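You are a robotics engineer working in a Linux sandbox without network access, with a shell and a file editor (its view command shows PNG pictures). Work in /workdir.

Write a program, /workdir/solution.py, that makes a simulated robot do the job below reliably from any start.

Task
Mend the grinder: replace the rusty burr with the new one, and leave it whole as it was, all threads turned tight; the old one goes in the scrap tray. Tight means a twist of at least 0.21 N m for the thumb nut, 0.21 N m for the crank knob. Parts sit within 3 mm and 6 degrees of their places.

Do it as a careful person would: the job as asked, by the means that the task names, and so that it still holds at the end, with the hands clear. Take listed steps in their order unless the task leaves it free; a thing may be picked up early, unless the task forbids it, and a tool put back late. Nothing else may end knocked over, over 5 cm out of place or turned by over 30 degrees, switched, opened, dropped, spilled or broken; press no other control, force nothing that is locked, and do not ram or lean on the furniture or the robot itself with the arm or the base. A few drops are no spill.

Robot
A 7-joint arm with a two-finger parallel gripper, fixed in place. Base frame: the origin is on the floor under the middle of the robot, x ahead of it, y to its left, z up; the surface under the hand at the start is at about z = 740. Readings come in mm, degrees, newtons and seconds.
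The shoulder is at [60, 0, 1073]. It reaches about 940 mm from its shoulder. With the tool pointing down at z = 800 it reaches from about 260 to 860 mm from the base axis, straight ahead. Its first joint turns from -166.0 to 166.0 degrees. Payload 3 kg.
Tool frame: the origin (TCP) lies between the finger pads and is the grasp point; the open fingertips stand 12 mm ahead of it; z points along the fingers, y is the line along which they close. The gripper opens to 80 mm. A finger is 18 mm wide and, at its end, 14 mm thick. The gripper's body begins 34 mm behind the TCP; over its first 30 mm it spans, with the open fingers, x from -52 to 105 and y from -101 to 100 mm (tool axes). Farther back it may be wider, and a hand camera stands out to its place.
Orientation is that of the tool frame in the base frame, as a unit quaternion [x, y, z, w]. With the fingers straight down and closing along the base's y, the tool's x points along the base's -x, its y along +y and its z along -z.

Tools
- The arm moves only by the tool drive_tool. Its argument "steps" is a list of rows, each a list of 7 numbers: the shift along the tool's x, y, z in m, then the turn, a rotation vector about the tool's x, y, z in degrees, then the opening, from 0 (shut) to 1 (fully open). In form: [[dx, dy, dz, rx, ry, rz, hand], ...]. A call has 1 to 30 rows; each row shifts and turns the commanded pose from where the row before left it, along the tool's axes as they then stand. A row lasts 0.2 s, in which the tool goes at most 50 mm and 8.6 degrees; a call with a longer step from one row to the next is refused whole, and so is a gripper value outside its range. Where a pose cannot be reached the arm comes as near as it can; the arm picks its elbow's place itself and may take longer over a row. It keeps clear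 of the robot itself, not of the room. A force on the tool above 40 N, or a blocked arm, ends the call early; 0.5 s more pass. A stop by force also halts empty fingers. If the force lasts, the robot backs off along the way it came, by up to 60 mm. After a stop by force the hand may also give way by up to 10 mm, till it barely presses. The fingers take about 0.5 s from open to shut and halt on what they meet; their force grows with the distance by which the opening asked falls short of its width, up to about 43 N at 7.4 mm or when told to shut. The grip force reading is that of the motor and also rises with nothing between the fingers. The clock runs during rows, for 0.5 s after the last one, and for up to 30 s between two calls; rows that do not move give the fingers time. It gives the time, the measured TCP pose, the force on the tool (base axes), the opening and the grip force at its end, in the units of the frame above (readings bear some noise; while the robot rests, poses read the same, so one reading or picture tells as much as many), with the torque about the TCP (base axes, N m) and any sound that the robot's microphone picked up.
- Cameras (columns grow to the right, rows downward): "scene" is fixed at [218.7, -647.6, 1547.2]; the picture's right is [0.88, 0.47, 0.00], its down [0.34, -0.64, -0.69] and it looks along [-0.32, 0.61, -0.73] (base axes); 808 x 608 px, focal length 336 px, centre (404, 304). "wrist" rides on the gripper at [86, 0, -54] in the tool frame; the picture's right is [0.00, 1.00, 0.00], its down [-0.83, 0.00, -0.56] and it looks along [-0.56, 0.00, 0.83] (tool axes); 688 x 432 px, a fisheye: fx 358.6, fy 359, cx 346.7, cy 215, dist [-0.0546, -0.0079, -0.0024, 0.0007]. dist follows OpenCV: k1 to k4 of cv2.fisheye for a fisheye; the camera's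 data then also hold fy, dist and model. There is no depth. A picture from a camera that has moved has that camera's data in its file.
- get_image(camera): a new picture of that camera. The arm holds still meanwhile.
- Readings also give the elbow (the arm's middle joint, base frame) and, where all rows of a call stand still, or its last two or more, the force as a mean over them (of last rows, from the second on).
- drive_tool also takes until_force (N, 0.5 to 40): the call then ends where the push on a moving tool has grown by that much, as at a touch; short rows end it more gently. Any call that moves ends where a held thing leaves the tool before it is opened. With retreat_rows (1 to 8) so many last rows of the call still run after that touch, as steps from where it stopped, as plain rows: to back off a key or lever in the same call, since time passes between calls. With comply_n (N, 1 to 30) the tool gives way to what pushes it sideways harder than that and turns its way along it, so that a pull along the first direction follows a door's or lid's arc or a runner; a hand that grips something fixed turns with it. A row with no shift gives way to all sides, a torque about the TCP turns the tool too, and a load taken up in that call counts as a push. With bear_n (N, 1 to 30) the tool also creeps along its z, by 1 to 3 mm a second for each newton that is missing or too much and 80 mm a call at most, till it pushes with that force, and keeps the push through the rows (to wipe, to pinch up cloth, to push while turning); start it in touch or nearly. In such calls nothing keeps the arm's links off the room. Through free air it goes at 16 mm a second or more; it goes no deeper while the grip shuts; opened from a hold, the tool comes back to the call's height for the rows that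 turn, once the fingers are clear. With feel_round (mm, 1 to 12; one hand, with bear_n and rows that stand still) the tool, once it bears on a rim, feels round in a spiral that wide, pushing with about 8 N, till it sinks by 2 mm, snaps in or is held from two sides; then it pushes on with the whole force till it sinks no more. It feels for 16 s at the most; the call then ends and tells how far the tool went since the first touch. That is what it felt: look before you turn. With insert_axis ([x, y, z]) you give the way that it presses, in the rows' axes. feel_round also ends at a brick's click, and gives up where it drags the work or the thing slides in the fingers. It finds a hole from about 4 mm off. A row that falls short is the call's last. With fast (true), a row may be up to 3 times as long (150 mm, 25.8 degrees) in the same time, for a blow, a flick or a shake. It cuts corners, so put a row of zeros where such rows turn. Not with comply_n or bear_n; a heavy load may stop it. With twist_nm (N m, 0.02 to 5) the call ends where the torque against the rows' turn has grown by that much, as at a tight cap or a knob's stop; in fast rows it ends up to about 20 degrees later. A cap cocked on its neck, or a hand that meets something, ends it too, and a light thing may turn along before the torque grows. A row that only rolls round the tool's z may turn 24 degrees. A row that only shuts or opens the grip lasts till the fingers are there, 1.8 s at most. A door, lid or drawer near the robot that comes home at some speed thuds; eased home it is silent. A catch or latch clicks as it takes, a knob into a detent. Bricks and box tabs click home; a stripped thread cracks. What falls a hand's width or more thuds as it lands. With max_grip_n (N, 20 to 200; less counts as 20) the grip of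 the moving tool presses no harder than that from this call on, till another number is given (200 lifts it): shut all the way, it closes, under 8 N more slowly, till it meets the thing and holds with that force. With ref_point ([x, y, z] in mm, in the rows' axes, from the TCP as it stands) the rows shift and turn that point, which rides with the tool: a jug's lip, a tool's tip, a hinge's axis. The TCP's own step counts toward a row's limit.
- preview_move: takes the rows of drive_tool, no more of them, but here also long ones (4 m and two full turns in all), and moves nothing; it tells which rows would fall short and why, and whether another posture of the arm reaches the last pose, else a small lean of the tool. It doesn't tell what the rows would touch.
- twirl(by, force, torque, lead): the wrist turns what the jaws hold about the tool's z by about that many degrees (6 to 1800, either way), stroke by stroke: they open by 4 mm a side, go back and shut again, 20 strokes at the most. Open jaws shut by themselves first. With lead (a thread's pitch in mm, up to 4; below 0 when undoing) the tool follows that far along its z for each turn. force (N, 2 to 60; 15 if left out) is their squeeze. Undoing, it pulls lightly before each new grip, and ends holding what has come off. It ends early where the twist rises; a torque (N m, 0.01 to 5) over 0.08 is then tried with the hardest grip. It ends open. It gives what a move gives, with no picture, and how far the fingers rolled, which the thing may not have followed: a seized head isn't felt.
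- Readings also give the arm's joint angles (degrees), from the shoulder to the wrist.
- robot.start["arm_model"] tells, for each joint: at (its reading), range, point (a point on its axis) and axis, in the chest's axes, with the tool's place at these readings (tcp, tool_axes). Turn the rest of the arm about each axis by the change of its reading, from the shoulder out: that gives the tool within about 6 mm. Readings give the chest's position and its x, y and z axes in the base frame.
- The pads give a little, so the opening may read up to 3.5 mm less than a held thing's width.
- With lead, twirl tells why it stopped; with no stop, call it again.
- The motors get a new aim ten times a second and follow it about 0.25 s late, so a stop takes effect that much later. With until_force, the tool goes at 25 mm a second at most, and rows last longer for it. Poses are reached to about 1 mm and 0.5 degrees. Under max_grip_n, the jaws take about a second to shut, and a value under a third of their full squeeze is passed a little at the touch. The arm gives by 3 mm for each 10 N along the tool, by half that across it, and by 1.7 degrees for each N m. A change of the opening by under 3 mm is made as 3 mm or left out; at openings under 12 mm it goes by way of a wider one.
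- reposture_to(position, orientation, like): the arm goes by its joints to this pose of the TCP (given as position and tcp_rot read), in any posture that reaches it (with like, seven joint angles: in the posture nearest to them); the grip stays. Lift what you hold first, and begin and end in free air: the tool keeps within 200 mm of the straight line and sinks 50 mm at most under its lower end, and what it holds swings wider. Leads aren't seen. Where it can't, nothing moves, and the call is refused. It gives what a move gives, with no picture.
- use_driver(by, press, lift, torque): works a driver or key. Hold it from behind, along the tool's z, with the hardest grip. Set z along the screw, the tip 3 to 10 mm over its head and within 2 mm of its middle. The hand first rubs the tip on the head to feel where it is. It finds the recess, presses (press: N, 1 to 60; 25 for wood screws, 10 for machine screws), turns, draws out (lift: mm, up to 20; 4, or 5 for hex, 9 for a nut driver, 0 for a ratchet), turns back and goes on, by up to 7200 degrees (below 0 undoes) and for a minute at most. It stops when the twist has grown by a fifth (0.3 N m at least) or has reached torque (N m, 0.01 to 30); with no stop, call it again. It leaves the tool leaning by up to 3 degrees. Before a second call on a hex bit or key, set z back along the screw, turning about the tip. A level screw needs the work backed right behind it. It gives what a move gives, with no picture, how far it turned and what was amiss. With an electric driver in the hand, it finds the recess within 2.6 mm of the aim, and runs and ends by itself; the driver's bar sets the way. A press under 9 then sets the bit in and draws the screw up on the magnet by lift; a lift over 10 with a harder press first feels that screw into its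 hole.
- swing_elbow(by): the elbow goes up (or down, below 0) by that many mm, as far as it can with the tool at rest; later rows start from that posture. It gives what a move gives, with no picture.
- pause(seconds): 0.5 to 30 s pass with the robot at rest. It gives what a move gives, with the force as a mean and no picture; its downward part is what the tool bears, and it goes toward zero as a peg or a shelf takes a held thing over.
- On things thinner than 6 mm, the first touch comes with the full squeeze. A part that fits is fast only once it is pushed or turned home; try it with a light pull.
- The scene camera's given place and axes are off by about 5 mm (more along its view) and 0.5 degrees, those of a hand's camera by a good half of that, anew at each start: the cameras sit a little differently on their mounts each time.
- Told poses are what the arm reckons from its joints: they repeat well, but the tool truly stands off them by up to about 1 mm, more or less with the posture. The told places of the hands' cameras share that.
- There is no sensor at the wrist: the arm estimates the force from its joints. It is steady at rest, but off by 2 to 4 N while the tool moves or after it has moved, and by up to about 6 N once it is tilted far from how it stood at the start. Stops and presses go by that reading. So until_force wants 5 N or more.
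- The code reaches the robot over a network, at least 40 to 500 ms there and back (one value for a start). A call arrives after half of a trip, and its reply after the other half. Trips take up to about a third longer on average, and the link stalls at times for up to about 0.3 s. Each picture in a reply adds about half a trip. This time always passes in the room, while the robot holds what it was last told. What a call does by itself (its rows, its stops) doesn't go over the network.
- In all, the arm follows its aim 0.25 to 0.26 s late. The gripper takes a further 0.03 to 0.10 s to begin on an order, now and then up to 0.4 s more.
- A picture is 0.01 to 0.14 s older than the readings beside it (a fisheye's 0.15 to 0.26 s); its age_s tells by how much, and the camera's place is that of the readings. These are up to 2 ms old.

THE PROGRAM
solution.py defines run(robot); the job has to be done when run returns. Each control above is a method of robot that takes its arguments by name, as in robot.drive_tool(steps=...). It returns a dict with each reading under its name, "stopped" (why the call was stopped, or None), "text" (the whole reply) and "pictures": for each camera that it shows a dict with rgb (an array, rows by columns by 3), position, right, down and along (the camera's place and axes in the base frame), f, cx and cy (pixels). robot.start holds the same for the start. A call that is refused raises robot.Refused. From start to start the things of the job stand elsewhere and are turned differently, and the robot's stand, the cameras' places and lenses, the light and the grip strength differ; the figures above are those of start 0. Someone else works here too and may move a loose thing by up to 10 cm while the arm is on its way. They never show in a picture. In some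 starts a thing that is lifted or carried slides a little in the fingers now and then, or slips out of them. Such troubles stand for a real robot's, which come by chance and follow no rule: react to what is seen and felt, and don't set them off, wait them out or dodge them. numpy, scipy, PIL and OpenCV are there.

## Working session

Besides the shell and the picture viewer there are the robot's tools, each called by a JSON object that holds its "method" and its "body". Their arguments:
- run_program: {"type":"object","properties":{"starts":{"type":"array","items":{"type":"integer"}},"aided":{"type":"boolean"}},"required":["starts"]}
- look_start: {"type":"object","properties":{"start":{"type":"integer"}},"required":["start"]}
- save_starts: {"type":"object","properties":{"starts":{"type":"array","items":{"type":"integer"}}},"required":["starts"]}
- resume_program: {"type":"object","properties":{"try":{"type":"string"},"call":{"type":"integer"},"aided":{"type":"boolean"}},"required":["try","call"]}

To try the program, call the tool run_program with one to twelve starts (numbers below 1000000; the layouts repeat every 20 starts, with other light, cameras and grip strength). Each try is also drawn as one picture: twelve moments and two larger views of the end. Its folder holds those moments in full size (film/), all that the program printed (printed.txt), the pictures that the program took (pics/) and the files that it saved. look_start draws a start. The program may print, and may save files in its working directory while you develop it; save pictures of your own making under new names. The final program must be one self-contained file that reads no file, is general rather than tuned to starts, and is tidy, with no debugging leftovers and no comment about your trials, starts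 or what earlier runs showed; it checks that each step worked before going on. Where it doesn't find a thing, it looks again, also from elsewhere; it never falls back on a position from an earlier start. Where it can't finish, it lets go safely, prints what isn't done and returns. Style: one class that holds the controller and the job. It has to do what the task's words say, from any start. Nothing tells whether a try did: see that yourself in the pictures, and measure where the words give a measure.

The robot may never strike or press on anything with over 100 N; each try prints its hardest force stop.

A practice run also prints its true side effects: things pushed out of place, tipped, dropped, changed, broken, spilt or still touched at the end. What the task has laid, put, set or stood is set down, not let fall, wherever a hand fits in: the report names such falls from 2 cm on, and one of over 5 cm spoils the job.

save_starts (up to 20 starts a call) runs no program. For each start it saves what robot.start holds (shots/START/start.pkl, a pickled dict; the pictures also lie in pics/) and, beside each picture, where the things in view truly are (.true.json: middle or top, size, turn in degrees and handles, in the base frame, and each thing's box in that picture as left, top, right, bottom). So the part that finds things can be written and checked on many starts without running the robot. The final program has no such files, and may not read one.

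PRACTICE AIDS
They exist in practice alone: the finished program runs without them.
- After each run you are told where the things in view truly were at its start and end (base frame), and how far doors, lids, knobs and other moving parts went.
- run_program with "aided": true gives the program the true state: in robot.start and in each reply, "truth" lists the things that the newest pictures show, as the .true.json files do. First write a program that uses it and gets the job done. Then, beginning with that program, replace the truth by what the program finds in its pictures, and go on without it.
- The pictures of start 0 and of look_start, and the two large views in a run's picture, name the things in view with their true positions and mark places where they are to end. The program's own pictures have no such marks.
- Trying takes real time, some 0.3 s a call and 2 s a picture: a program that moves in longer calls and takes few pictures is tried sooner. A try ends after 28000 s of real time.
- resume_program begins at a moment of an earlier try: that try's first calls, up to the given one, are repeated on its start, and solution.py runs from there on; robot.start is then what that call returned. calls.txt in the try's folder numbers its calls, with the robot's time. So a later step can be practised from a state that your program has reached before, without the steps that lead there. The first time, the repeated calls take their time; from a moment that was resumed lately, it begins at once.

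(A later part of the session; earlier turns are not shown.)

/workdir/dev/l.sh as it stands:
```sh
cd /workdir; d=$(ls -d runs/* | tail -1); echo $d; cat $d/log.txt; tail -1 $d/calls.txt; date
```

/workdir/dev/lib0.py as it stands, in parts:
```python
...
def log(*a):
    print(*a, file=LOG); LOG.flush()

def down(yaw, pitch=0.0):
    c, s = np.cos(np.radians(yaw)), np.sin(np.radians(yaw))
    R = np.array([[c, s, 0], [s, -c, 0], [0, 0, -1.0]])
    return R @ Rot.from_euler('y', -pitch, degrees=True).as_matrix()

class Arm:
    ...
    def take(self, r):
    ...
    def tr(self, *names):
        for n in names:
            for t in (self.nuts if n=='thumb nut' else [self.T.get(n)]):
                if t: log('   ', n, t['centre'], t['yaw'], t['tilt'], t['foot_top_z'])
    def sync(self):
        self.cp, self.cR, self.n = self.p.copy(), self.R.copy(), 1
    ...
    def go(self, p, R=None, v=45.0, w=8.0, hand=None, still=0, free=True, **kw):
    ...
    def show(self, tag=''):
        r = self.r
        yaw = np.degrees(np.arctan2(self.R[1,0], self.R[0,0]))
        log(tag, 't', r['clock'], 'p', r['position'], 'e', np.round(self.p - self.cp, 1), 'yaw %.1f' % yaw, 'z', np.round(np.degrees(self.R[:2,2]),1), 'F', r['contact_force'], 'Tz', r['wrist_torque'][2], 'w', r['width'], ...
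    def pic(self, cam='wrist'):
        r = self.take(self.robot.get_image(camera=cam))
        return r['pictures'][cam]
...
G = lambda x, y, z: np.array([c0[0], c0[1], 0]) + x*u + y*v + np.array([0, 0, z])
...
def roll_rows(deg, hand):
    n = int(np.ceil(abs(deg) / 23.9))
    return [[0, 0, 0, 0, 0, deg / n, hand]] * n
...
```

```bash
cd /workdir; cat > dev/e3.py <<'EOF'
def run(robot):
    a = Arm(robot)
    R = down(yaw + 47)
    a.go(G(66.2, -0.4, 842), R, v=8, still=1)
    a.go(G(66.2, -0.4, 827), R, v=2, free=False); a.show()
    op = 36 / 80
    z = 826.0
    for i in range(30):
        if i:
            z -= 95 / 360
            a.hand = op
            rows = [[0,0,0,0,0,0,op]] + a.rows(G(66.2, -0.4, z), down(np.degrees(np.arctan2(a.cR[1,0], a.cR[0,0])))) + roll_rows(-95, op) + [[0,0,0,0,0,0,0]]
            a.take(robot.drive_tool(steps=rows, max_grip_n=200))
        r = a.take(robot.drive_tool(steps=roll_rows(95, 0), twist_nm=0.3))
        a.hand = 0; a.cR = down(yaw - 48)
        a.show('s%d' % i)
        if i % 6 == 0: a.tr('thumb nut')
        if r['stopped']:
            log(r['stopped']); a.sync(); break
    a.tr('thumb nut')
    for i in range(14):
        r = a.take(robot.drive_tool(steps=[[0,0,0,0,0,1.5 if i < 8 else 4,0]])); a.show('t%d' % i); a.tr('thumb nut')
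        if 'crack' in r['text']: log(r['text'])
        if np.degrees(np.arctan2(a.R[1,0], a.R[0,0])) < yaw - 50: break
EOF
cat dev/lib0.py dev/e3.py > solution.py
```

```text
(no output)
```

{"method": "resume_program", "body": {"try": "010_start0", "call": 105, "aided": true}}

```text
start 0: the program ran to its end; ended at 360 s after 53 calls; force stops 0; side effects: cm nut1 is still touched; picture: runs/013_start0/film.png
truly, at the start (base frame, mm): new burr middle [660.0, 313.0, 755.0], turned -158.0 degrees; ring burr middle [550.0, 409.0, 787.0], turned -45.0 degrees; grinder hopper middle [550.0, 409.0, 822.0], turned -45.0 degrees; bearing bridge middle [550.0, 409.0, 854.0], turned -45.0 degrees; grinder crank middle [578.0, 437.0, 890.0], turned -45.0 degrees; thumb nut middle [503.0, 455.0, 814.0], turned -45.0 degrees; thumb nut middle [597.0, 362.0, 814.0], turned -45.0 degrees; crank knob middle [550.0, 409.0, 884.0], turned -45.0 degrees; scrap tray top [424.0, 678.0, 744.0], turned -153.0 degrees; scrap tray middle [424.0, 678.0, 752.0], turned -63.0 degrees
truly, at the end (base frame, mm): new burr middle [660.0, 313.0, 755.0], turned -158.0 degrees; ring burr middle [550.0, 409.0, 787.0], turned -45.0 degrees; grinder hopper middle [550.0, 409.0, 822.0], turned -45.0 degrees; bearing bridge middle [410.0, 268.0, 749.0], turned -42.0 degrees; grinder crank middle [550.0, 97.0, 768.0], turned -45.0 degrees; thumb nut middle [503.0, 455.0, 814.0], turned -45.0 degrees; thumb nut middle [597.0, 362.0, 814.0], turned -29.0 degrees; crank knob middle [374.0, 374.0, 750.0], turned 61.0 degrees; scrap tray top [424.0, 678.0, 744.0], turned -153.0 degrees; leaflet middle [829.0, 509.0, 873.0], turned -51.0 degrees; scrap tray middle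 [424.0, 678.0, 752.0], turned -63.0 degrees
```

```bash
bash /workdir/dev/l.sh | cut -c1-190 | grep -v '503.0, 455' | sed 's/ z \[[^]]*\]//; s/ q7.*//'
```

```text
runs/013_start0
 t 255.2 p [596.5, 362.3, 829.1] e [-0.1  0.7  2.1] yaw 2.1 F [-2.5, -1.8, 6.1] Tz -0.1 w 25.4 g 25.8
s0 t 257.0 p [596.2, 362.0, 828.6] e [-0.4  0.4  1.6] yaw -92.9 F [-0.9, 0.1, 5.0] Tz 0.02 w 25.4 g 25.3
    thumb nut [597.0, 362.0, 819.0] -115.0 0 [812.0, 827.0]
s1 t 261.5 p [596.2, 362.0, 825.2] e [-0.4  0.4 -0.5] yaw -93.1 F [1.2, 3.1, 0.1] Tz -0.04 w 25.4 g 43.6
s2 t 265.7 p [596.3, 362.9, 824.9] e [-0.3  1.3 -0.6] yaw -93.0 F [1.5, 5.1, -0.3] Tz -0.16 w 25.4 g 42.9
s3 t 270.3 p [596.3, 362.2, 824.6] e [-0.3  0.6 -0.6] yaw -93.1 F [-0.3, 3.0, 0.0] Tz 0.12 w 25.4 g 43.4
s4 t 274.4 p [596.3, 362.4, 825.0] e [-0.3  0.8  0.1] yaw -93.1 F [-0.3, 2.1, -1.0] Tz -0.09 w 25.4 g 43.1
s5 t 278.6 p [596.1, 362.1, 824.2] e [-0.5  0.5 -0.5] yaw -93.4 F [-1.2, 1.8, -0.5] Tz -0.02 w 25.4 g 43.2
s6 t 282.6 p [596.1, 362.1, 823.9] e [-0.5  0.5 -0.5] yaw -93.0 F [-0.6, -1.0, 2.2] Tz 0.0 w 25.4 g 42.8
    thumb nut [597.0, 362.0, 818.0] 64.0 0 [810.0, 825.0]
s7 t 286.7 p [596.1, 362.0, 823.9] e [-0.5  0.4 -0.3] yaw -93.0 F [-0.5, 0.6, 0.3] Tz -0.17 w 25.4 g 43.2
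s8 t 290.7 p [596.1, 362.0, 823.7] e [-0.5  0.4 -0.2] yaw -93.1 F [-1.8, -1.4, 0.6] Tz 0.03 w 25.4 g 43.2
s9 t 294.8 p [596.1, 361.9, 822.8] e [-0.5  0.3 -0.8] yaw -92.9 F [0.0, 1.3, -0.5] Tz 0.09 w 25.4 g 43.2
s10 t 299.2 p [596.1, 362.0, 822.7] e [-0.5  0.4 -0.7] yaw -93.0 F [-1.0, 3.6, -0.4] Tz 0.06 w 25.4 g 42.9
s11 t 303.7 p [596.4, 362.9, 822.5] e [-0.2  1.3 -0.6] yaw -93.1 F [2.7, 5.3, -0.3] Tz -0.23 w 25.4 g 43.3
s12 t 308.7 p [596.2, 362.6, 822.7] e [-0.4  1.  -0.1] yaw -93.1 F [-1.0, 2.6, 0.2] Tz 0.05 w 25.4 g 43.5
    thumb nut [597.0, 362.0, 816.0] -116.0 0 [809.0, 824.0]
s13 t 313.2 p [596.3, 361.6, 821.8] e [-0.3 -0.  -0.8] yaw -93.0 F [-2.9, 0.9, 1.0] Tz 0.04 w 25.4 g 43.1
s14 t 317.4 p [596.3, 362.1, 821.5] e [-0.3  0.5 -0.8] yaw -93.1 F [-2.0, 3.1, 1.4] Tz -0.24 w 25.4 g 43.2
s15 t 321.4 p [596.2, 362.4, 821.2] e [-0.4  0.8 -0.8] yaw -93.4 F [-3.1, 2.5, 0.9] Tz -0.1 w 25.4 g 42.8
s16 t 325.9 p [596.4, 363.0, 820.8] e [-0.2  1.4 -1. ] yaw -93.2 F [2.3, 5.0, -0.2] Tz -0.39 w 25.4 g 43.2
s17 t 330.6 p [596.3, 362.4, 821.1] e [-0.3  0.8 -0.4] yaw -93.2 F [-0.4, 1.6, 1.1] Tz -0.03 w 25.4 g 42.8
s18 t 334.6 p [596.3, 361.9, 820.8] e [-0.3  0.3 -0.4] yaw -93.4 F [-1.7, 2.4, 0.6] Tz -0.28 w 25.4 g 42.5
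    thumb nut [597.0, 362.0, 815.0] 63.0 0 [807.0, 822.0]
s19 t 338.7 p [596.3, 361.7, 820.5] e [-0.3  0.1 -0.5] yaw -93.1 F [-1.0, -0.5, 1.3] Tz 0.01 w 25.4 g 43.1
s20 t 342.9 p [596.0, 362.0, 819.6] e [-0.6  0.4 -1.1] yaw -93.2 F [-2.2, 0.8, -1.3] Tz -0.15 w 25.4 g 43.2
s21 t 347.7 p [596.0, 361.9, 819.3] e [-0.6  0.3 -1.2] yaw -93.2 F [-0.1, -1.2, 1.1] Tz -0.27 w 25.4 g 42.6
s22 t 352.2 p [596.3, 361.9, 819.0] e [-0.3  0.3 -1.2] yaw -93.3 F [0.7, -3.0, 1.3] Tz -0.1 w 25.4 g 42.7
s23 t 356.6 p [596.3, 362.2, 818.7] e [-0.3  0.6 -1.2] yaw -90.6 F [0.4, 1.0, -1.1] Tz -0.18 w 25.4 g 43.1
stopped in row 4: the torque grew by the amount asked; the commanded pose is now the measured one
    thumb nut [597.0, 362.0, 814.0] -24.0 0 [806.0, 821.0]
t0 t 357.4 p [596.3, 362.2, 818.7] e [0. 0. 0.] yaw -91.8 F [2.6, -1.7, 0.3] Tz 0.01 w 25.4 g 42.7
    thumb nut [597.0, 362.0, 814.0] -25.0 0 [806.0, 821.0]
t1 t 358.2 p [596.3, 362.2, 818.7] e [0. 0. 0.] yaw -93.3 F [-1.6, -1.8, 0.2] Tz 0.11 w 25.4 g 43.0
    thumb nut [597.0, 362.0, 814.0] -26.0 0 [806.0, 821.0]
t2 t 359.0 p [596.3, 362.2, 818.7] e [0. 0. 0.] yaw -94.8 F [1.1, 0.5, 0.0] Tz 0.13 w 25.4 g 42.9
    thumb nut [597.0, 362.0, 814.0] -27.0 0 [806.0, 821.0]
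t3 t 359.8 p [596.4, 362.2, 818.7] e [0.1 0.  0. ] yaw -96.3 F [-2.7, -1.3, 1.1] Tz 0.11 w 25.4 g 43.0
    thumb nut [597.0, 362.0, 814.0] -29.0 0 [806.0, 821.0]
158 359.8 s drive_tool
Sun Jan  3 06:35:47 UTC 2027
```

```bash
cd /workdir; cat > dev/e3.py <<'EOF'
def run(robot):
    a = Arm(robot)
    op = 36 / 80
    for k in range(2):
        a.take(robot.drive_tool(steps=[[0,0,0,0,0,0,op]] + roll_rows(-96, op) + [[0,0,0,0,0,0,0]]))
        a.sync(); a.show('regrip')
        y = np.degrees(np.arctan2(a.R[1,0], a.R[0,0]))
        for i in range(16):
            r = a.take(robot.drive_tool(steps=[[0,0,0,0,0,3,0]]*2)); y -= 6
            n = [t for t in a.nuts if t['centre'][0] > 550][0]
            log('lag %.2f' % (np.degrees(np.arctan2(a.R[1,0], a.R[0,0])) - y), r['wrist_torque'], r['contact_force'], r['width'], r['joint angles'][6], 'nut', n['yaw'], r['stopped'], [l for l in r['text'].split('\n') if 'ound' in l or 'rack' in l])
EOF
cat dev/lib0.py dev/e3.py > solution.py
```

```text
(no output)
```

{"method": "resume_program", "body": {"try": "013_start0", "call": 158, "aided": true}}

```text
start 0: the program ran to its end; ended at 399 s after 34 calls; force stops 0; side effects: cm nut1 is still touched; picture: runs/014_start0/film.png
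truly, at the start (base frame, mm): new burr middle [660.0, 313.0, 755.0], turned -158.0 degrees; ring burr middle [550.0, 409.0, 787.0], turned -45.0 degrees; grinder hopper middle [550.0, 409.0, 822.0], turned -45.0 degrees; bearing bridge middle [550.0, 409.0, 854.0], turned -45.0 degrees; grinder crank middle [578.0, 437.0, 890.0], turned -45.0 degrees; thumb nut middle [503.0, 455.0, 814.0], turned -45.0 degrees; thumb nut middle [597.0, 362.0, 814.0], turned -45.0 degrees; crank knob middle [550.0, 409.0, 884.0], turned -45.0 degrees; scrap tray top [424.0, 678.0, 744.0], turned -153.0 degrees; scrap tray middle [424.0, 678.0, 752.0], turned -63.0 degrees
truly, at the end (base frame, mm): new burr middle [660.0, 313.0, 755.0], turned -158.0 degrees; ring burr middle [550.0, 409.0, 787.0], turned -45.0 degrees; grinder hopper middle [550.0, 409.0, 822.0], turned -45.0 degrees; bearing bridge middle [410.0, 268.0, 749.0], turned -42.0 degrees; grinder crank middle [550.0, 97.0, 768.0], turned -45.0 degrees; thumb nut middle [503.0, 455.0, 814.0], turned -45.0 degrees; thumb nut middle [597.0, 362.0, 813.0], turned -132.0 degrees; crank knob middle [374.0, 374.0, 750.0], turned 61.0 degrees; scrap tray top [424.0, 678.0, 744.0], turned -153.0 degrees; leaflet middle [829.0, 509.0, 873.0], turned -51.0 degrees; scrap tray middle [424.0, 678.0, 752.0], turned -63.0 degrees
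```

```bash
bash /workdir/dev/l.sh | cut -c1-190
```

```text
runs/014_start0
regrip t 362.5 p [596.3, 362.3, 818.8] e [0. 0. 0.] yaw -0.8 z [ 0.1 -0. ] F [-0.6, -0.9, 0.6] Tz -0.18 w 26.0 g 43.1 q7 -123.7 
lag 0.73 [-0.18, -0.1, 0.07] [0.1, 0.6, 0.9] 25.4 -119.0 nut -30.0 None []
lag 0.51 [0.22, -0.08, 0.05] [-0.7, -2.3, 1.7] 25.4 -113.4 nut -36.0 None []
lag 0.50 [-0.13, 0.06, 0.19] [-0.6, -1.2, -0.2] 25.4 -108.2 nut -41.0 None []
lag 0.68 [0.26, -0.31, 0.14] [-0.5, 0.3, 0.6] 25.4 -102.9 nut -47.0 None []
lag 0.78 [0.14, -0.24, 0.11] [-0.6, -0.4, -0.3] 25.4 -97.6 nut -53.0 None []
lag 0.91 [-0.06, 0.0, 0.23] [0.3, 2.0, 0.2] 25.4 -92.3 nut -58.0 None []
lag 0.97 [0.45, -0.02, 0.3] [-0.4, -3.8, 2.0] 25.4 -87.1 nut -64.0 None []
lag 0.90 [0.01, -0.08, 0.33] [-2.1, -0.7, 2.0] 25.4 -81.6 nut -70.0 None []
lag 0.90 [0.21, 0.17, 0.23] [-0.5, -1.2, 1.4] 25.4 -76.3 nut -76.0 None []
lag 1.06 [-0.02, -0.65, 0.25] [-1.2, 0.8, -0.1] 25.4 -71.0 nut -81.0 None []
lag 1.04 [0.1, -0.07, 0.42] [-1.4, -0.8, 1.0] 25.4 -65.7 nut -87.0 None []
lag 1.10 [-0.02, -0.54, 0.39] [0.5, -0.2, 2.4] 25.4 -60.4 nut -93.0 None []
lag 0.98 [0.04, -0.41, 0.43] [0.2, -1.5, 0.5] 25.4 -55.0 nut -99.0 None []
lag 1.13 [0.24, -0.14, 0.5] [-1.5, -4.2, 1.3] 25.4 -49.8 nut -104.0 None []
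lag 0.96 [0.09, 0.03, 0.57] [-0.2, -1.5, 0.8] 25.4 -44.4 nut -110.0 None []
lag 0.96 [0.21, 0.0, 0.33] [0.0, -1.9, -0.1] 25.4 -39.0 nut -116.0 None []
regrip t 382.9 p [596.5, 362.2, 820.0] e [0. 0. 0.] yaw -1.0 z [0.  0.2] F [0.1, -0.9, 1.2] Tz -0.27 w 25.6 g 43.1 q7 -123.8 
lag 1.76 [-0.25, 0.08, 0.61] [1.2, 0.7, 2.8] 25.4 -119.8 nut -117.0 None []
lag 1.67 [0.27, -0.17, 0.49] [0.7, -0.8, 2.0] 25.4 -114.3 nut -122.0 None []
lag 1.54 [-0.15, 0.06, 0.49] [-0.2, -0.4, 2.6] 25.4 -109.0 nut -128.0 None []
lag 1.49 [-0.61, 0.31, 0.37] [1.1, 1.1, 4.2] 26.2 -103.5 nut -129.0 None []
lag 1.12 [-0.53, 0.19, 0.2] [1.3, -1.3, 3.5] 26.9 -97.9 nut -129.0 None []
lag 1.14 [0.1, -0.29, 0.2] [-0.1, 1.1, -1.3] 27.3 -92.5 nut -130.0 None []
lag 0.94 [-0.07, -0.11, 0.14] [-1.3, 0.0, 1.2] 27.3 -87.0 nut -130.0 None []
lag 0.72 [-0.32, 0.03, -0.04] [0.6, 0.0, 0.8] 26.9 -81.6 nut -130.0 None []
lag 0.36 [-0.14, -0.23, -0.13] [0.0, 2.9, 1.2] 26.2 -75.7 nut -130.0 None []
lag 0.20 [0.16, -0.14, -0.23] [-0.6, -3.6, -0.1] 25.4 -70.5 nut -130.0 None []
lag 1.78 [-0.12, 0.08, 0.45] [0.4, 2.5, -0.5] 25.4 -66.4 nut -131.0 None []
lag 1.33 [0.0, -0.18, 0.48] [-1.8, -1.8, 1.1] 26.2 -60.7 nut -131.0 None []
lag 1.05 [-0.16, 0.11, 0.36] [0.0, -0.8, 3.0] 26.9 -55.1 nut -132.0 None []
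lag 0.95 [-0.06, 0.14, 0.17] [0.3, -0.8, 0.6] 27.3 -49.7 nut -132.0 None []
lag 0.87 [-0.21, 0.15, 0.04] [-1.0, 0.5, 1.6] 27.3 -44.2 nut -132.0 None []
lag 0.71 [0.26, -0.24, -0.23] [0.3, -1.3, -1.0] 26.9 -38.8 nut -132.0 None []
192 398.6 s drive_tool
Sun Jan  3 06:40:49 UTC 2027
```

```bash
cd /workdir; cat > dev/vis0.py <<'EOF'
import numpy as np, cv2, json, glob
from scipy.spatial.transform import Rotation as Rot
from scipy.optimize import least_squares
def load(f):
    d = json.load(open(f[:-4] + '.json')); d['rgb'] = cv2.imread(f)[:, :, ::-1].copy(); return d
class V:
    def __init__(s, pic, mount=np.zeros(6)):
        s.pic = pic; s.rgb = pic['rgb']; s.img = cv2.GaussianBlur(s.rgb.astype('f'), (0, 0), 0.7)
        s.set(mount)
    def set(s, m):
        A = np.column_stack([s.pic[k] for k in ('right', 'down', 'along')])
        s.o = np.array(s.pic['position']) + A @ m[:3]
        s.A = A @ Rot.from_rotvec(m[3:6], degrees=True).as_matrix()
        s.fs = 1 + (m[6] if len(m) > 6 else 0) / 100
    def px(s, P):
        c = (np.asarray(P, float) - s.o) @ s.A; p = s.pic
        r = np.hypot(c[..., 0], c[..., 1]) + 1e-9; t = np.arctan2(r, c[..., 2]); k = p['dist']; t2 = t * t
        g = s.fs * t * (1 + t2 * (k[0] + t2 * (k[1] + t2 * (k[2] + t2 * k[3])))) / r
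        return np.stack([p['cx'] + p['f'] * g * c[..., 0], p['cy'] + p['fy'] * g * c[..., 1]], -1)
def place(P, pose):
    c, s = np.cos(np.radians(pose[3])), np.sin(np.radians(pose[3]))
    return np.asarray(P, float) @ np.array([[c, s, 0], [-s, c, 0], [0, 0, 1]]) + pose[:3]
def plan(v, pose, z, hx, hy, S, step=10, gain=1.0):
    X, Y = np.meshgrid(np.arange(-hx, hx, 1 / S), -np.arange(-hy, hy, 1 / S))
    uv = v.px(place(np.stack([X, Y, 0 * X + z], -1), pose)).astype('f')
    im = cv2.remap(v.rgb[:, :, ::-1], uv[..., 0], uv[..., 1], cv2.INTER_CUBIC)
    im = (255 * (im / 255.) ** (1 / gain)).astype('u1')
    for x in range(-(hx // step) * step, hx, step):
        cv2.putText(im, str(x), (int((x + hx) * S), 10), 0, 0.35, (0, 255, 255))
        for y in range(-(hy // step) * step, hy, step):
            cv2.circle(im, (int((x + hx) * S), int((hy - y) * S)), 1, (0, 255, 255), -1)
            cv2.putText(im, str(y), (0, int((hy - y) * S)), 0, 0.35, (0, 255, 255))
    return im
EOF
cat > dev/g1.py <<'EOF'
import sys; sys.path.insert(0,'dev')
from vis0 import *
np.set_printoptions(precision=2,suppress=True,linewidth=200)
# hand-picked points for a first bundle
def c2(x,y): return (150+(x%800+.5)/2-.5, 50+(y%700+.5)/2-.5)
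def c3(x,y): return (170+(x%540+.5)/1.5-.5, 200+(y%348+.5)/1.5-.5)
obs=[('002_start0/pics/024',{'n+':c2(177,329),'n-':c2(613,327),'b+-':c2(183,131),'b--':c2(605,129)}),
('002_start0/pics/028',{'n-':c2(1193,111),'b--':c2(1070,33),'b-+':c2(1320,34)}),
('002_start0/pics/037',{'n+':c2(306,825),'b++':c2(210,787),'b--':c2(552,1054)}),
('002_start0/pics/042',{'n+':c2(963,1196),'n-':c2(1424,1195),'b+-':c2(917,914),'b--':c2(1470,912)}),
('011_start0/pics/238',{'b-+':c3(121,488),'b++':c3(406,488),'b--':c3(118,640),'b+-':c3(409,641),'s-':c3(101,566),'s+':c3(425,566),'t':c3(262,578)}),
('011_start0/pics/240',{'b-+':c3(611,458),'b++':c3(995,459),'b--':c3(606,665),'b+-':c3(1002,665),'t':c3(799,594)}),
]
obs.append(('007_start0/pics/030',{'t':(170+248/1.4,110+170/1.4),'n+':(170+91/1.4,110+73/1.4),'n-':(170+405/1.4,110+73/1.4)}))
obs.append(('007_start0/pics/053',{'t':(170+246/1.4,110+(710-451)/1.4)}))
vs=[V(load('runs/'+f+'_wrist.png')) for f,_ in obs]
def res(x):
    pose=np.r_[x[:2],740,x[2]]; bx,by,bz,sz,tz=x[9:14]; r=[]
    for v,(_,o) in zip(vs,obs):
        v.set(x[3:9])
        for k,uv in o.items():
            s=[1 if c=='+' else -1 for c in k[1:]]
            P={'n':lambda:[66*s[0],0,81.2],'b':lambda:[bx*s[0],by*s[1],bz],'s':lambda:[66*s[0],0,sz],'t':lambda:[0,0,tz]}[k[0]]()
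            r+=list(v.px(place(P,pose))-uv)
    return np.r_[r,x[6:9]/0.5]
s=least_squares(res,[550,409,-45,0,0,0,0,0,0,68,35,12,78,150]); print(s.x,np.std(s.fun))
pose=np.r_[s.x[:2],740,s.x[2]]; m=s.x[3:9]
L=lambda f: V(load('runs/'+f+'_wrist.png'),m)
a=plan(L('011_start0/pics/258'),pose,8,100,70,4,gain=1.3); b=plan(L('011_start0/pics/260'),pose,42,50,35,8,5,gain=1.4)
c=plan(L('010_start0/pics/218'),pose,66,100,70,4,gain=1.4); d=plan(L('011_start0/pics/225'),pose,105,50,35,8,5,gain=1.6)
cv2.imwrite('dev/a.png',np.vstack([np.hstack([a,b]),np.hstack([c,d])]))
EOF
python3 dev/g1.py
```

```text
[549.59 408.34 -44.79   0.83  -1.36   0.78   0.1   -0.13  -0.26  75.86  41.86  14.2   77.82 147.82] 0.7492839412008411
```

View /workdir/dev/a.png

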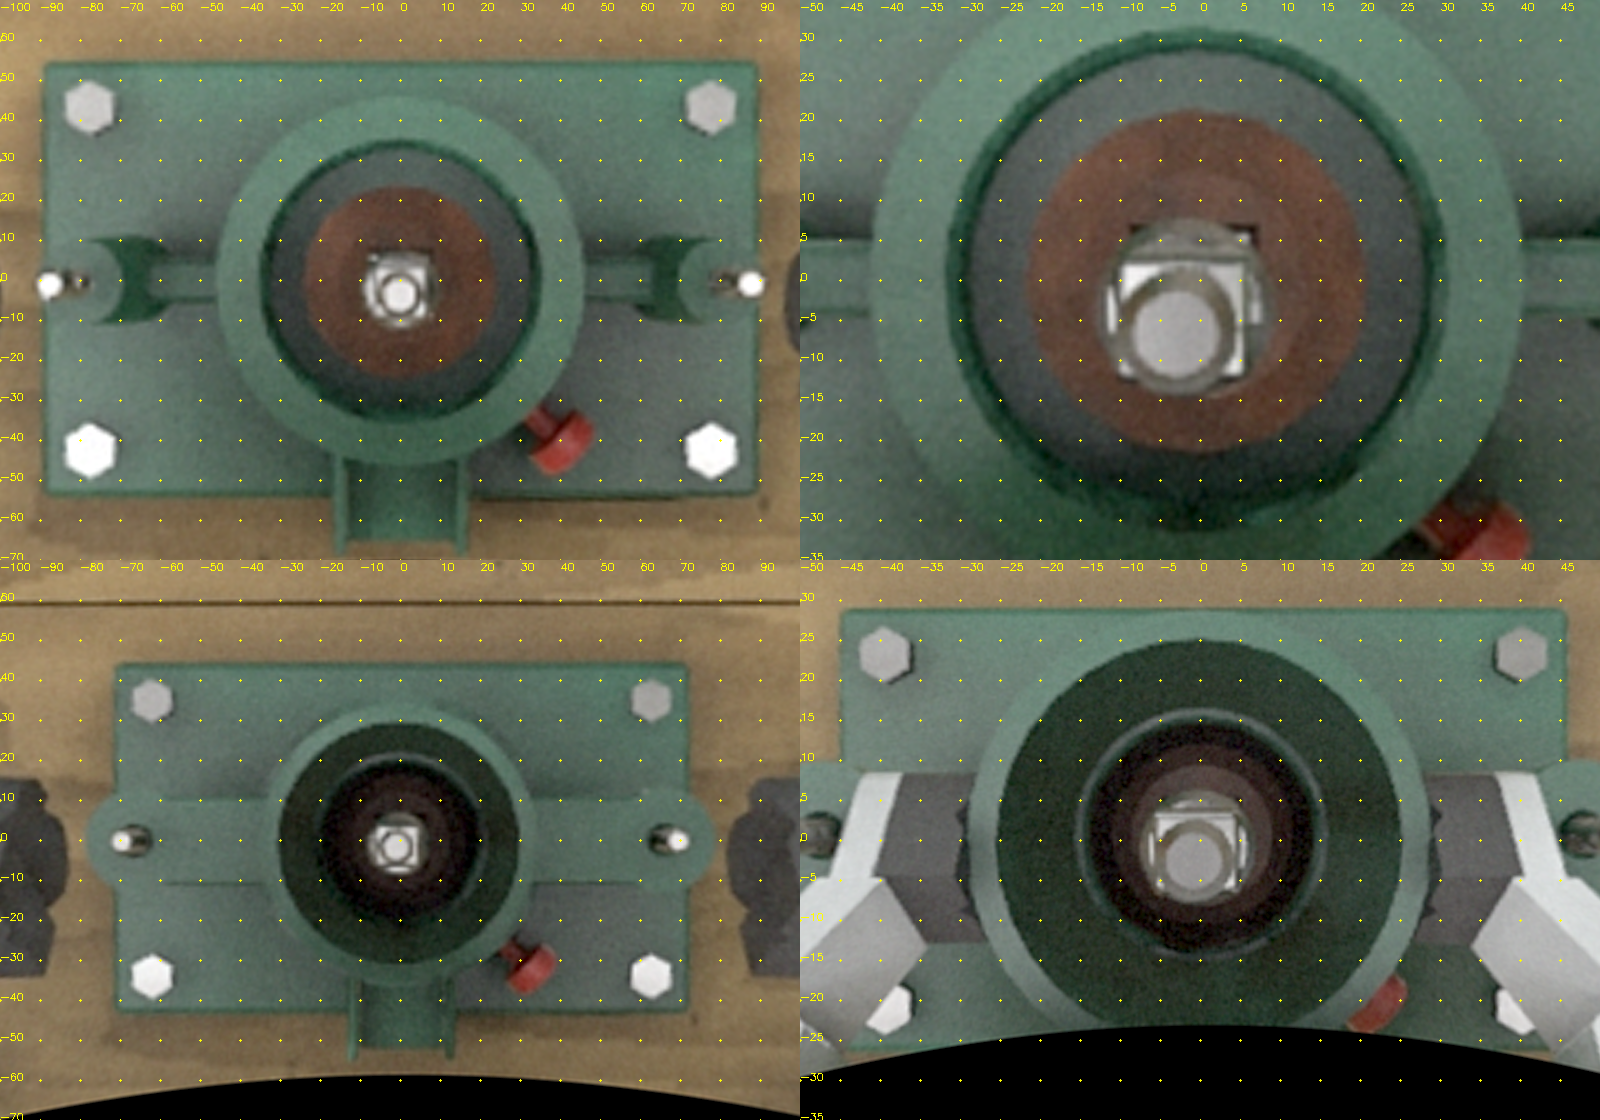

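```bash
cd /workdir; mkdir -p src; cat > src/a_head.py <<'EOF'
"""Mend the cocoa grinder: strip it, swap the cone burr, and build it up again.

Every part is a small solid model whose edges are fitted to pictures of the hand
camera: on the grinder, on the bench and between the fingers.  The knob, crank,
bridge and nuts are gripped from above.  The shaft is longer than the fingers, so
the hopper and the burrs are gripped with the hand leaning far over.

Lengths are in mm and angles in degrees.  Poses are 4 x 4 matrices in the base
frame.  A part's origin is the middle of its foot.  The grinder's frame has its
origin on the bench under the shaft, x through the thumb nuts, y along the crank.
"""
from collections import namedtuple
from itertools import product

import cv2
import numpy as np
from scipy import ndimage
from scipy.optimize import least_squares
from scipy.spatial.transform import Rotation

EOF
cat > src/b_geom.py <<'EOF'

# ---------------------------------------------------------------- poses

def pose(x=0.0, y=0.0, z=0.0, rx=0.0, ry=0.0, rz=0.0):
    """The pose with this shift and this rotation vector."""
    out = np.eye(4)
    out[:3, :3] = Rotation.from_rotvec([rx, ry, rz], degrees=True).as_matrix()
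    out[:3, 3] = x, y, z
    return out


def between(a, b):
    """The shift and rotation vector that lead from pose a to pose b, in a's axes."""
    step = np.linalg.inv(a) @ b
    return np.r_[step[:3, 3], Rotation.from_matrix(step[:3, :3]).as_rotvec(degrees=True)]


def blend(a, b, share):
    """The pose that lies this share of the straight way from a to b."""
    return a @ pose(*share * between(a, b))


def apply(frame, points):
    return np.asarray(points, float) @ frame[:3, :3].T + frame[:3, 3]


def raised(frame, dz):
    return pose(z=dz) @ frame


def at_height(frame, z):
    return raised(frame, z - frame[2, 3])


def yaw_of(frame):
    return np.degrees(np.arctan2(frame[1, 0], frame[0, 0]))


def tilt_of(frame):
    return np.degrees(np.arccos(np.clip(frame[2, 2], -1, 1)))


def wrap(angle, period=360.0):
    return (angle + period / 2) % period - period / 2


def hand_pose(x, y, z, heading, lean=0.0):
    """Fingers down, the camera's side toward heading, fingertips leaning that way too."""
    return pose(x, y, z, rz=heading) @ pose(rx=180) @ pose(ry=lean)


def grid(*axes):
    return np.stack(np.meshgrid(*axes, indexing="ij"), -1).reshape(-1, len(axes)).astype(float)


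def span(reach, step):
    """Evenly spaced values from -reach to reach, with zero among them."""
    count = int(reach // step)
    return np.arange(-count, count + 1) * float(step)


# ---------------------------------------------------------------- solid models

Solid = namedtuple("Solid", "is_round x y a b z0 z1")
Shape = namedtuple("Shape", "solids bores edges")


def rod(radius, z0, z1, x=0.0, y=0.0, top=None):
    """An upright cylinder, or a cone that ends in the radius top."""
    return Solid(True, x, y, radius, radius if top is None else top, z0, z1)


def slab(half_x, half_y, z0, z1, x=0.0, y=0.0):
    return Solid(False, x, y, half_x, half_y, z0, z1)


def in_solids(solids, points, grow=0.0):
    hit = np.zeros(points.shape[:-1], bool)
    for s in solids:
        x, y, z = points[..., 0] - s.x, points[..., 1] - s.y, points[..., 2]
        if s.is_round:
            within = x * x + y * y < (s.a + (s.b - s.a) * (z - s.z0) / (s.z1 - s.z0) + grow) ** 2
        else:
            within = (abs(x) < s.a + grow) & (abs(y) < s.b + grow)
        hit |= within & (z >= s.z0 - grow) & (z <= s.z1 + grow)
    return hit


def in_shape(shape, points, grow=0.0):
    return in_solids(shape.solids, points, grow) & ~in_solids(shape.bores, points, -grow)


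def outline(s, z, step):
    """Points round a solid at the height z, and their outward normals."""
    if s.is_round:
        radius = s.a + (s.b - s.a) * (z - s.z0) / (s.z1 - s.z0)
        angles = np.linspace(0, 2 * np.pi, max(16, int(2 * np.pi * radius / step)), endpoint=False)
        normals = np.c_[np.cos(angles), np.sin(angles), 0 * angles]
        return radius * normals + [s.x, s.y, z], normals
    sides = grid([-s.a, s.a], span(s.b - 0.9, min(step, s.b / 3)), [0])
    ends = grid(span(s.a - 0.9, min(step, s.a / 3)), [-s.b, s.b], [0])
    normals = np.vstack([np.sign(sides) * [1, 0, 0], np.sign(ends) * [0, 1, 0]])
    return np.vstack([sides, ends]) + [s.x, s.y, z], normals


def model(solids, bores=(), step=1.5, plain=()):
    """A shape with its edges, as rows of point, tangent and surface normal.

    Creases have a zero normal.  The other rows lie on round walls and show only
    where a wall turns away from the camera.  Plain solids get no edges.
    """
    body = Shape([*solids, *plain], bores, None)
    up = np.array([0.0, 0.0, 1.0])
    around = np.radians(np.arange(7.5, 360, 15))[:, None, None]
    rows = []
    for s in [*solids, *bores]:
        for z in (s.z0, s.z1):
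            points, normals = outline(s, z, step)
            filled = in_shape(body, points + 0.3 * (np.cos(around) * normals + np.sin(around) * up)).mean(0)
            crease = (abs(filled - 0.5) > 0.05) & (abs(filled - 0.5) < 0.45)
            rows.append(np.c_[points, np.cross(up, normals), 0 * normals][crease])
    for s in (s for s in solids if s.is_round):
        slope = (s.b - s.a) / (s.z1 - s.z0)
        for z in np.arange(s.z0 + step / 2, s.z1, step):
            points, normals = outline(s, z, (s.a + slope * (z - s.z0)) / 8)
            bare = ~in_shape(body, points + 0.3 * normals)
            rows.append(np.c_[points, up + slope * normals, normals - slope * up][bare])
    return body._replace(edges=np.vstack(rows))

EOF
cat > src/d_vis.py <<'EOF'

# ---------------------------------------------------------------- pictures

Shot = namedtuple("Shot", "rgb tone camera lens tool width")


def develop(picture, tool, width):
    """A shot: the picture, a copy that shows dark edges as well as bright ones, and its poses."""
    camera = np.eye(4)
    camera[:3] = np.column_stack([picture[key] for key in ("right", "down", "along", "position")])
    rgb = cv2.GaussianBlur(np.asarray(picture["rgb"], np.float32), (0, 0), 0.8)
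    tone = np.sqrt((rgb + 12) / (np.median(rgb[:300, 150:-150]) + 12)).astype(np.float32)
    lens = (picture["f"], picture["fy"], picture["cx"], picture["cy"], np.asarray(picture["dist"], float))
    return Shot(rgb, tone, camera, lens, tool, width)


def project(shot, points):
    """Pixels (column, row) of points in the fisheye picture."""
    fx, fy, cx, cy, k = shot.lens
    local = (points - shot.camera[:3, 3]) @ shot.camera[:3, :3]
    off_axis = np.hypot(local[..., 0], local[..., 1]) + 1e-9
    angle = np.arctan2(off_axis, local[..., 2])
    sq = np.minimum(angle, 1.5) ** 2
    scale = angle * (1 + sq * (k[0] + sq * (k[1] + sq * (k[2] + sq * k[3])))) / off_axis
    return np.stack([cx + fx * scale * local[..., 0], cy + fy * scale * local[..., 1]], -1)


def in_frame(shot, pixels, margin=5):
    rows, columns = shot.rgb.shape[:2]
    u, v = pixels[..., 0], pixels[..., 1]
    lit = np.hypot(u - shot.lens[2], v - shot.lens[3]) < 0.95 * shot.lens[0]
    return lit & (u > margin) & (u < columns - margin) & (v > margin) & (v < rows - margin)


def pick_pixels(image, pixels, *channel):
    u = np.clip(np.rint(pixels[..., 0]).astype(int), 0, image.shape[1] - 1)
    v = np.clip(np.rint(pixels[..., 1]).astype(int), 0, image.shape[0] - 1)
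    return image[(v, u, *channel)]


def fingers(width):
    """The two fingers in the tool's frame."""
    pieces = ((10.5, -1, 15.5, -8, 12.5), (12, 6, 27, -24, -8), (12, 14, 27, -36, -24))
    return [slab(half, (outer - inner) / 2, z0, z1, y=side * (width + inner + outer) / 2)
            for side in (-1, 1) for half, inner, outer, z0, z1 in pieces]


def open_view(shot):
    """Mask of the pixels that show the room and not the hand."""
    rows, columns = shot.rgb.shape[:2]
    mask = in_frame(shot, grid(range(rows), range(columns))[:, ::-1]).reshape(rows, columns).astype(np.uint8)
    palm = [slab(21, 17, -60, -34, y=y) for y in range(-85, 86, 34)]
    for s in fingers(shot.width) + palm:
        corners = grid([s.x - s.a, s.x + s.a], [s.y - s.b, s.y + s.b], [s.z0, s.z1])
        cv2.fillConvexPoly(mask, cv2.convexHull(project(shot, apply(shot.tool, corners)).astype(np.int32)), 0)
    return mask > 0


def hidden(shot, points, shape, frame, grow=0.0):
    """Which points lie behind this shape, as the camera sees them."""
    into = np.linalg.inv(frame)
    start = apply(into, points)
    rays = apply(into, shot.camera[:3, 3]) - start
    shares = np.geomspace(0.012, 0.9, 90)[:, None, None]
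    return in_shape(shape, start + shares * rays, grow).any(0)


def seen_edges(shot, shape, frame, others=()):
    """The shape's edges that show at this pose: rows of point and tangent in its own frame."""
    edges = shape.edges
    rays = apply(np.linalg.inv(frame), shot.camera[:3, 3]) - edges[:, :3]
    edges = edges[abs((rays * edges[:, 6:]).sum(1)) < 0.063 * np.linalg.norm(rays, axis=1)]
    edges = edges[pick_pixels(open_view(shot), project(shot, apply(frame, edges[:, :3])))]
    edges = edges[~hidden(shot, apply(frame, edges[:, :3] + 0.2 * edges[:, 6:]), shape, frame)]
    for other, place in others:
        edges = edges[~hidden(shot, apply(frame, edges[:, :3]), other, place, 0.6)]
    return edges[:, :6]


def edge_pixels(shot, edges, frame):
    """Where edges fall in the picture, and the unit normals across them."""
    pixels = project(shot, apply(frame, edges[:, :3]))
    along = project(shot, apply(frame, edges[:, :3] + 0.1 * edges[:, 3:])) - pixels
    along /= np.linalg.norm(along, axis=1, keepdims=True) + 1e-12
    return pixels, along[:, ::-1] * [1, -1]


def snap_to_edges(shot, pixels, normals, reach):
    """How far along each normal the picture's edge lies, and how sure it is (0 to 1)."""
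    steps = span(reach + 1.5, 0.5)
    lines = pixels[:, None] + steps[:, None] * normals[:, None]
    beside = (normals[:, ::-1] * [1, -1])[:, None]
    profile = sum(cv2.remap(shot.tone, (lines + shift * beside).astype(np.float32), None, cv2.INTER_CUBIC,
                            borderMode=cv2.BORDER_REPLICATE) for shift in (-1.2, 0, 1.2)) / 3
    slope = np.linalg.norm(profile[:, 2:] - profile[:, :-2], axis=2)
    before, here, after, steps = slope[:, :-2], slope[:, 1:-1], slope[:, 2:], steps[2:-2]
    sure = np.clip((here - EDGE_FAINT) / (EDGE_CLEAR - EDGE_FAINT), 0, 1) * (here >= before) * (here >= after)
    best = np.arange(len(pixels)), (sure * here ** 0.3 * np.exp(-(steps / reach) ** 2)).argmax(1)
    bend = np.minimum(before[best] - 2 * here[best] + after[best], -1e-9)
    return steps[best[1]] + np.clip(0.25 * (before[best] - after[best]) / bend, -0.25, 0.25), sure[best]


def match_edges(shot, edges, frame, reach):
    """Pairs model edges with the picture's: points, their pixels, normals and weights."""
    pixels, normals = edge_pixels(shot, edges, frame)
    offset, sure = snap_to_edges(shot, pixels, normals, reach)
    return edges[:, :3], pixels + offset[:, None] * normals, normals, sure


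def misfit(shot, match, frame, reach):
    """Distances across the matched edges, weighted, with strays counting for little."""
    points, pixels, normals, sure = match
    error = ((project(shot, apply(frame, points)) - pixels) * normals).sum(1)
    soft = reach / 3
    return np.sign(error) * soft * np.sqrt(sure * np.log1p((error / soft) ** 2))


def agreement(shot, shape, frame, others=()):
    """The share of the shape's edges that the picture shows at this pose."""
    edges = seen_edges(shot, shape, frame, others)
    if len(edges) < 20:
        return 0.0
    offset, sure = snap_to_edges(shot, *edge_pixels(shot, edges, frame), 3)
    return float(np.mean(sure * np.exp(-(offset / 1.5) ** 4)))


def refine(shots, shape, frame, slack, others=(), reaches=(6, 4, 2.5, 2)):
    """The pose near frame that fits the shots best; slack tells how free its six values are."""
    change = np.zeros(6)
    for reach in reaches:
        now = frame @ pose(*change)
        views = [(shot, seen_edges(shot, shape, now, others)) for shot in shots]
        matches = [(shot, match_edges(shot, edges, now, reach)) for shot, edges in views if len(edges)]

        def residuals(values):
            moved = frame @ pose(*values)
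            return np.concatenate([values / slack] + [misfit(s, m, moved, reach) for s, m in matches])

        change = least_squares(residuals, change, method="lm", max_nfev=100).x
    return frame @ pose(*change)


def edge_maps(shot, spread):
    """For eight directions, how clearly an edge runs across each pixel or near it."""
    dx, dy = (cv2.Sobel(shot.tone, cv2.CV_32F, *order) / 8 for order in ((1, 0), (0, 1)))
    xx, xy, yy = (dx * dx).sum(2), (dx * dy).sum(2), (dy * dy).sum(2)
    strength, direction = np.sqrt(xx + yy), np.arctan2(2 * xy, xx - yy)
    ridge = (strength / (cv2.dilate(strength, np.ones((3, 3))) + 1e-9)) ** 4
    clear = np.clip((strength - EDGE_FAINT) / (1.5 * EDGE_CLEAR), 0, 1) * ridge * open_view(shot)
    maps = [clear * np.maximum(np.cos(direction - k * np.pi / 4), 0) ** 2 for k in range(8)]
    kernel = cv2.getStructuringElement(cv2.MORPH_ELLIPSE, (2 * spread + 1,) * 2)
    return np.dstack([cv2.GaussianBlur(cv2.dilate(m.astype(np.float32), kernel), (0, 0), 1) for m in maps])


def search(shot, shape, frames, shifts, others=(), keep=3, spread=2):
    """The best few distinct poses among all frames, each moved by all shifts (base axes)."""
    maps = edge_maps(shot, spread)
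    found = []
    for frame in frames:
        edges = seen_edges(shot, shape, frame, others)
        if len(edges) < 20:
            continue
        edges = edges[::1 + len(edges) // 200]
        normals = edge_pixels(shot, edges, frame)[1]
        sector = np.rint(np.arctan2(normals[:, 1], normals[:, 0]) * 8 / np.pi).astype(int) % 8
        scores = pick_pixels(maps, project(shot, apply(frame, edges[:, :3]) + shifts[:, None]), sector).mean(1)
        found.append((scores.max(), pose(*shifts[scores.argmax()]) @ frame))
    return [frame for _, frame in sorted(found, key=lambda item: -item[0])[:keep]]


def best_fit(shot, shape, starts, slack, others=()):
    """Refines each starting pose; gives the best agreement and its pose."""
    fits = [refine([shot], shape, start, slack, others) for start in starts]
    return max(((agreement(shot, shape, fit, others), fit) for fit in fits),
               key=lambda item: item[0], default=(0.0, None))

EOF
cat > dev/core.py <<'EOF'
import json, glob, sys
for f in ('a_head','b_geom'): exec(open(f'/workdir/src/{f}.py').read())
EDGE_FAINT, EDGE_CLEAR = 0.02, 0.06
import os
if os.path.exists('/workdir/src/c_parts.py'): exec(open('/workdir/src/c_parts.py').read())
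exec(open('/workdir/src/d_vis.py').read())
np.set_printoptions(precision=2,suppress=True,linewidth=200)
CAM = np.eye(4); CAM[:3] = np.column_stack([[0,1,0],[-0.8272,0,-0.5619],[-0.5619,0,0.8272],[86.5,-0.3,-54.6]])
def load(f, mount=np.zeros(6), width=80):
    if not f.endswith('.png'): f = glob.glob('/workdir/runs/%s_*/pics/%s_wrist.png' % tuple(f.split(':')))[0]
    d = json.load(open(f[:-4] + '.json')); d['rgb'] = cv2.imread(f)[:, :, ::-1].copy()
    s = develop(d, None, width)
    return s._replace(tool=s.camera @ np.linalg.inv(CAM), camera=s.camera @ pose(*mount))
def overlay(shot, items, size=400, pad=12, gain=1.3):
    px = [edge_pixels(shot, seen_edges(shot, sh, fr, ot), fr)[0] for sh, fr, ot in items]
    px = np.vstack(px)
    if not len(px): px=np.array([[0,0],[688,432.]])
    lo, hi = px.min(0) - pad, px.max(0) + pad; c = (lo + hi) / 2; S = size / (hi - lo).max()
    M = np.array([[S, 0, size/2 - S*c[0]], [0, S, size/2 - S*c[1]]])
    im = cv2.warpAffine(shot.rgb[:, :, ::-1], M, (size, size), flags=cv2.INTER_CUBIC)
    im = np.ascontiguousarray((255 * (np.clip(im,0,255) / 255) ** (1 / gain)).astype('u1'))
    for p in px @ M[:, :2].T + M[:, 2]: cv2.circle(im, (int(p[0]*16), int(p[1]*16)), 12, (255, 255, 0), -1, cv2.LINE_AA, 4)
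    return im
def sheet(ims, cols, out='/workdir/dev/a.png'):
    ims = list(ims)
    while len(ims) % cols: ims.append(np.zeros_like(ims[0]))
    cv2.imwrite(out, np.vstack([np.hstack(ims[j:j+cols]) for j in range(0, len(ims), cols)]))
EOF
cat > dev/g2.py <<'EOF'
exec(open('dev/core.py').read())
import pickle
# told camera mount in the tool frame, per start
for i in (0,1,2,5):
    d=pickle.load(open(f'shots/{i}/start.pkl','rb')); T=pose(*d['position'],*Rotation.from_quat(d['tcp_rot']).as_rotvec(degrees=True))
    w=d['pictures']['wrist']; print(between(CAM,np.linalg.inv(T)@develop(w,None,80).camera), w['cx'],w['cy'],w['dist'])
m=np.array([0.83,-1.36,0.78,0.1,-0.13,-0.26]); G=pose(549.6,408.4,740,rz=-44.8)
base=model([slab(88,54,0,10),rod(41,10,42),rod(6,10,122),rod(3,134,148)]+[rod(6.3,10,14,x,y) for x in(-76,76) for y in(-42,42)]+[rod(9,10,60,x) for x in(-66,66)]+[rod(3,60,78,x) for x in(-66,66)],step=3,plain=[slab(16,13,10,24,y=-52),slab(4.2,4.2,122,134)])
hop=model([rod(29,6,45),rod(31,0,6),slab(66,10,0,6),rod(13,0,6,66),rod(13,0,6,-66)],[rod(25.5,6,45),rod(19,0,6),rod(4,0,6,66),rod(4,0,6,-66)])
nut=model([rod(14,3,15),rod(9,0,3)],[rod(3.5,0,15)])
knob=model([rod(16,4,20),rod(9,0,4)])
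br=model([rod(12,0,17.5),slab(29,6,0,5)],[rod(7,0,17.5)])
cr=model([slab(11.5,11.5,0,12),slab(7.5,44,0,6,y=44),rod(11,6,56,y=80)],[slab(4.7,4.7,0,12)])
ring=model([rod(29,0,26)],[rod(22,0,26)])
cone=model([rod(21,0,6),rod(21,6,20,top=13),rod(12,20,30)],[slab(7,7,0,30)])
ims=[]
def show(f,sh,fr,w=80,slack=(3,3,.01,.01,.01,5)):
    s=load(f,m,w); f2=refine([s],sh,fr,np.array(slack)); print(f,between(fr,f2),'%.2f'%agreement(s,sh,f2)); ims.append(overlay(s,[(sh,f2,())]))
show('002:042',base,G); show('002:028',base,G); show('007:095',hop,G@pose(z=60)); show('011:235',hop,pose(821,260,740,rz=-55))
show('002:042',nut,G@pose(66,0,66)); show('007:102',nut,G@pose(66,0,66),40); show('007:039',knob,pose(374,374,740)); show('002:024',knob,G@pose(z=134))
show('007:088',br,pose(410,268,740,rz=-42)); show('007:079',br,pose(551,409,900,rz=-43),23); show('007:062',cr,pose(522,69,740,rz=-45)); show('002:037',cr,G@pose(z=122))
show('011:254',ring,pose(326,539,740)); show('011:246',ring,pose(550,408.4,901),57); show('002:024',cone,pose(660,313,740,rz=-158)); show('011:266',cone,pose(550,408,900,rz=-45),23)
sheet(ims,4)
EOF
time python3 dev/g2.py
```

```text
[-0.24  0.11 -0.5   0.04  0.05 -0.03] 346.7 215.0 [-0.05 -0.01 -0.    0.  ]
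[-0.3   0.12 -0.53 -0.02  0.02 -0.  ] 346.7 215.0 [-0.05 -0.01 -0.    0.  ]
[-0.   -0.05 -0.28 -0.06 -0.01 -0.03] 346.7 215.0 [-0.05 -0.01 -0.    0.  ]
[-0.17 -0.02 -0.5  -0.02  0.02 -0.08] 346.7 215.0 [-0.05 -0.01 -0.    0.  ]
002:042 [ 1.28  1.2   0.   -0.   -0.   -0.57] 0.43
002:028 [ 0.26  0.41  0.    0.   -0.   -0.02] 0.46
007:095 [ 0.07  1.42 -0.   -0.   -0.    0.18] 0.52
011:235 [-0.44 -0.91 -0.    0.   -0.    0.42] 0.69
002:042 [ 2.43  3.91  0.    0.    0.   -2.8 ] 0.74
007:102 [-1.88 -0.02 -0.    0.    0.   -1.62] 0.71
007:039 [ 0.62  0.13 -0.    0.   -0.   -0.48] 0.47
002:024 [-0.34 -0.93 -0.    0.   -0.   -0.07] 0.31
007:088 [-2.21 -0.29 -0.    0.    0.    1.66] 0.84
007:079 [-2.05 -0.39 -0.    0.   -0.    1.09] 0.83
007:062 [ 0.19  0.7  -0.    0.    0.    0.74] 0.59
002:037 [-1.05  0.24 -0.   -0.   -0.    0.01] 0.60
011:254 [-0.42  0.15 -0.    0.   -0.    1.72] 0.68
011:246 [-0.58 -0.94 -0.    0.   -0.   -1.18] 0.55
002:024 [-0.77 -0.56 -0.   -0.    0.   -3.8 ] 0.80
011:266 [-0.43 -0.95  0.    0.    0.   -0.23] 0.84
real	0m4.666s
user	0m3.986s
sys	0m0.579s
```

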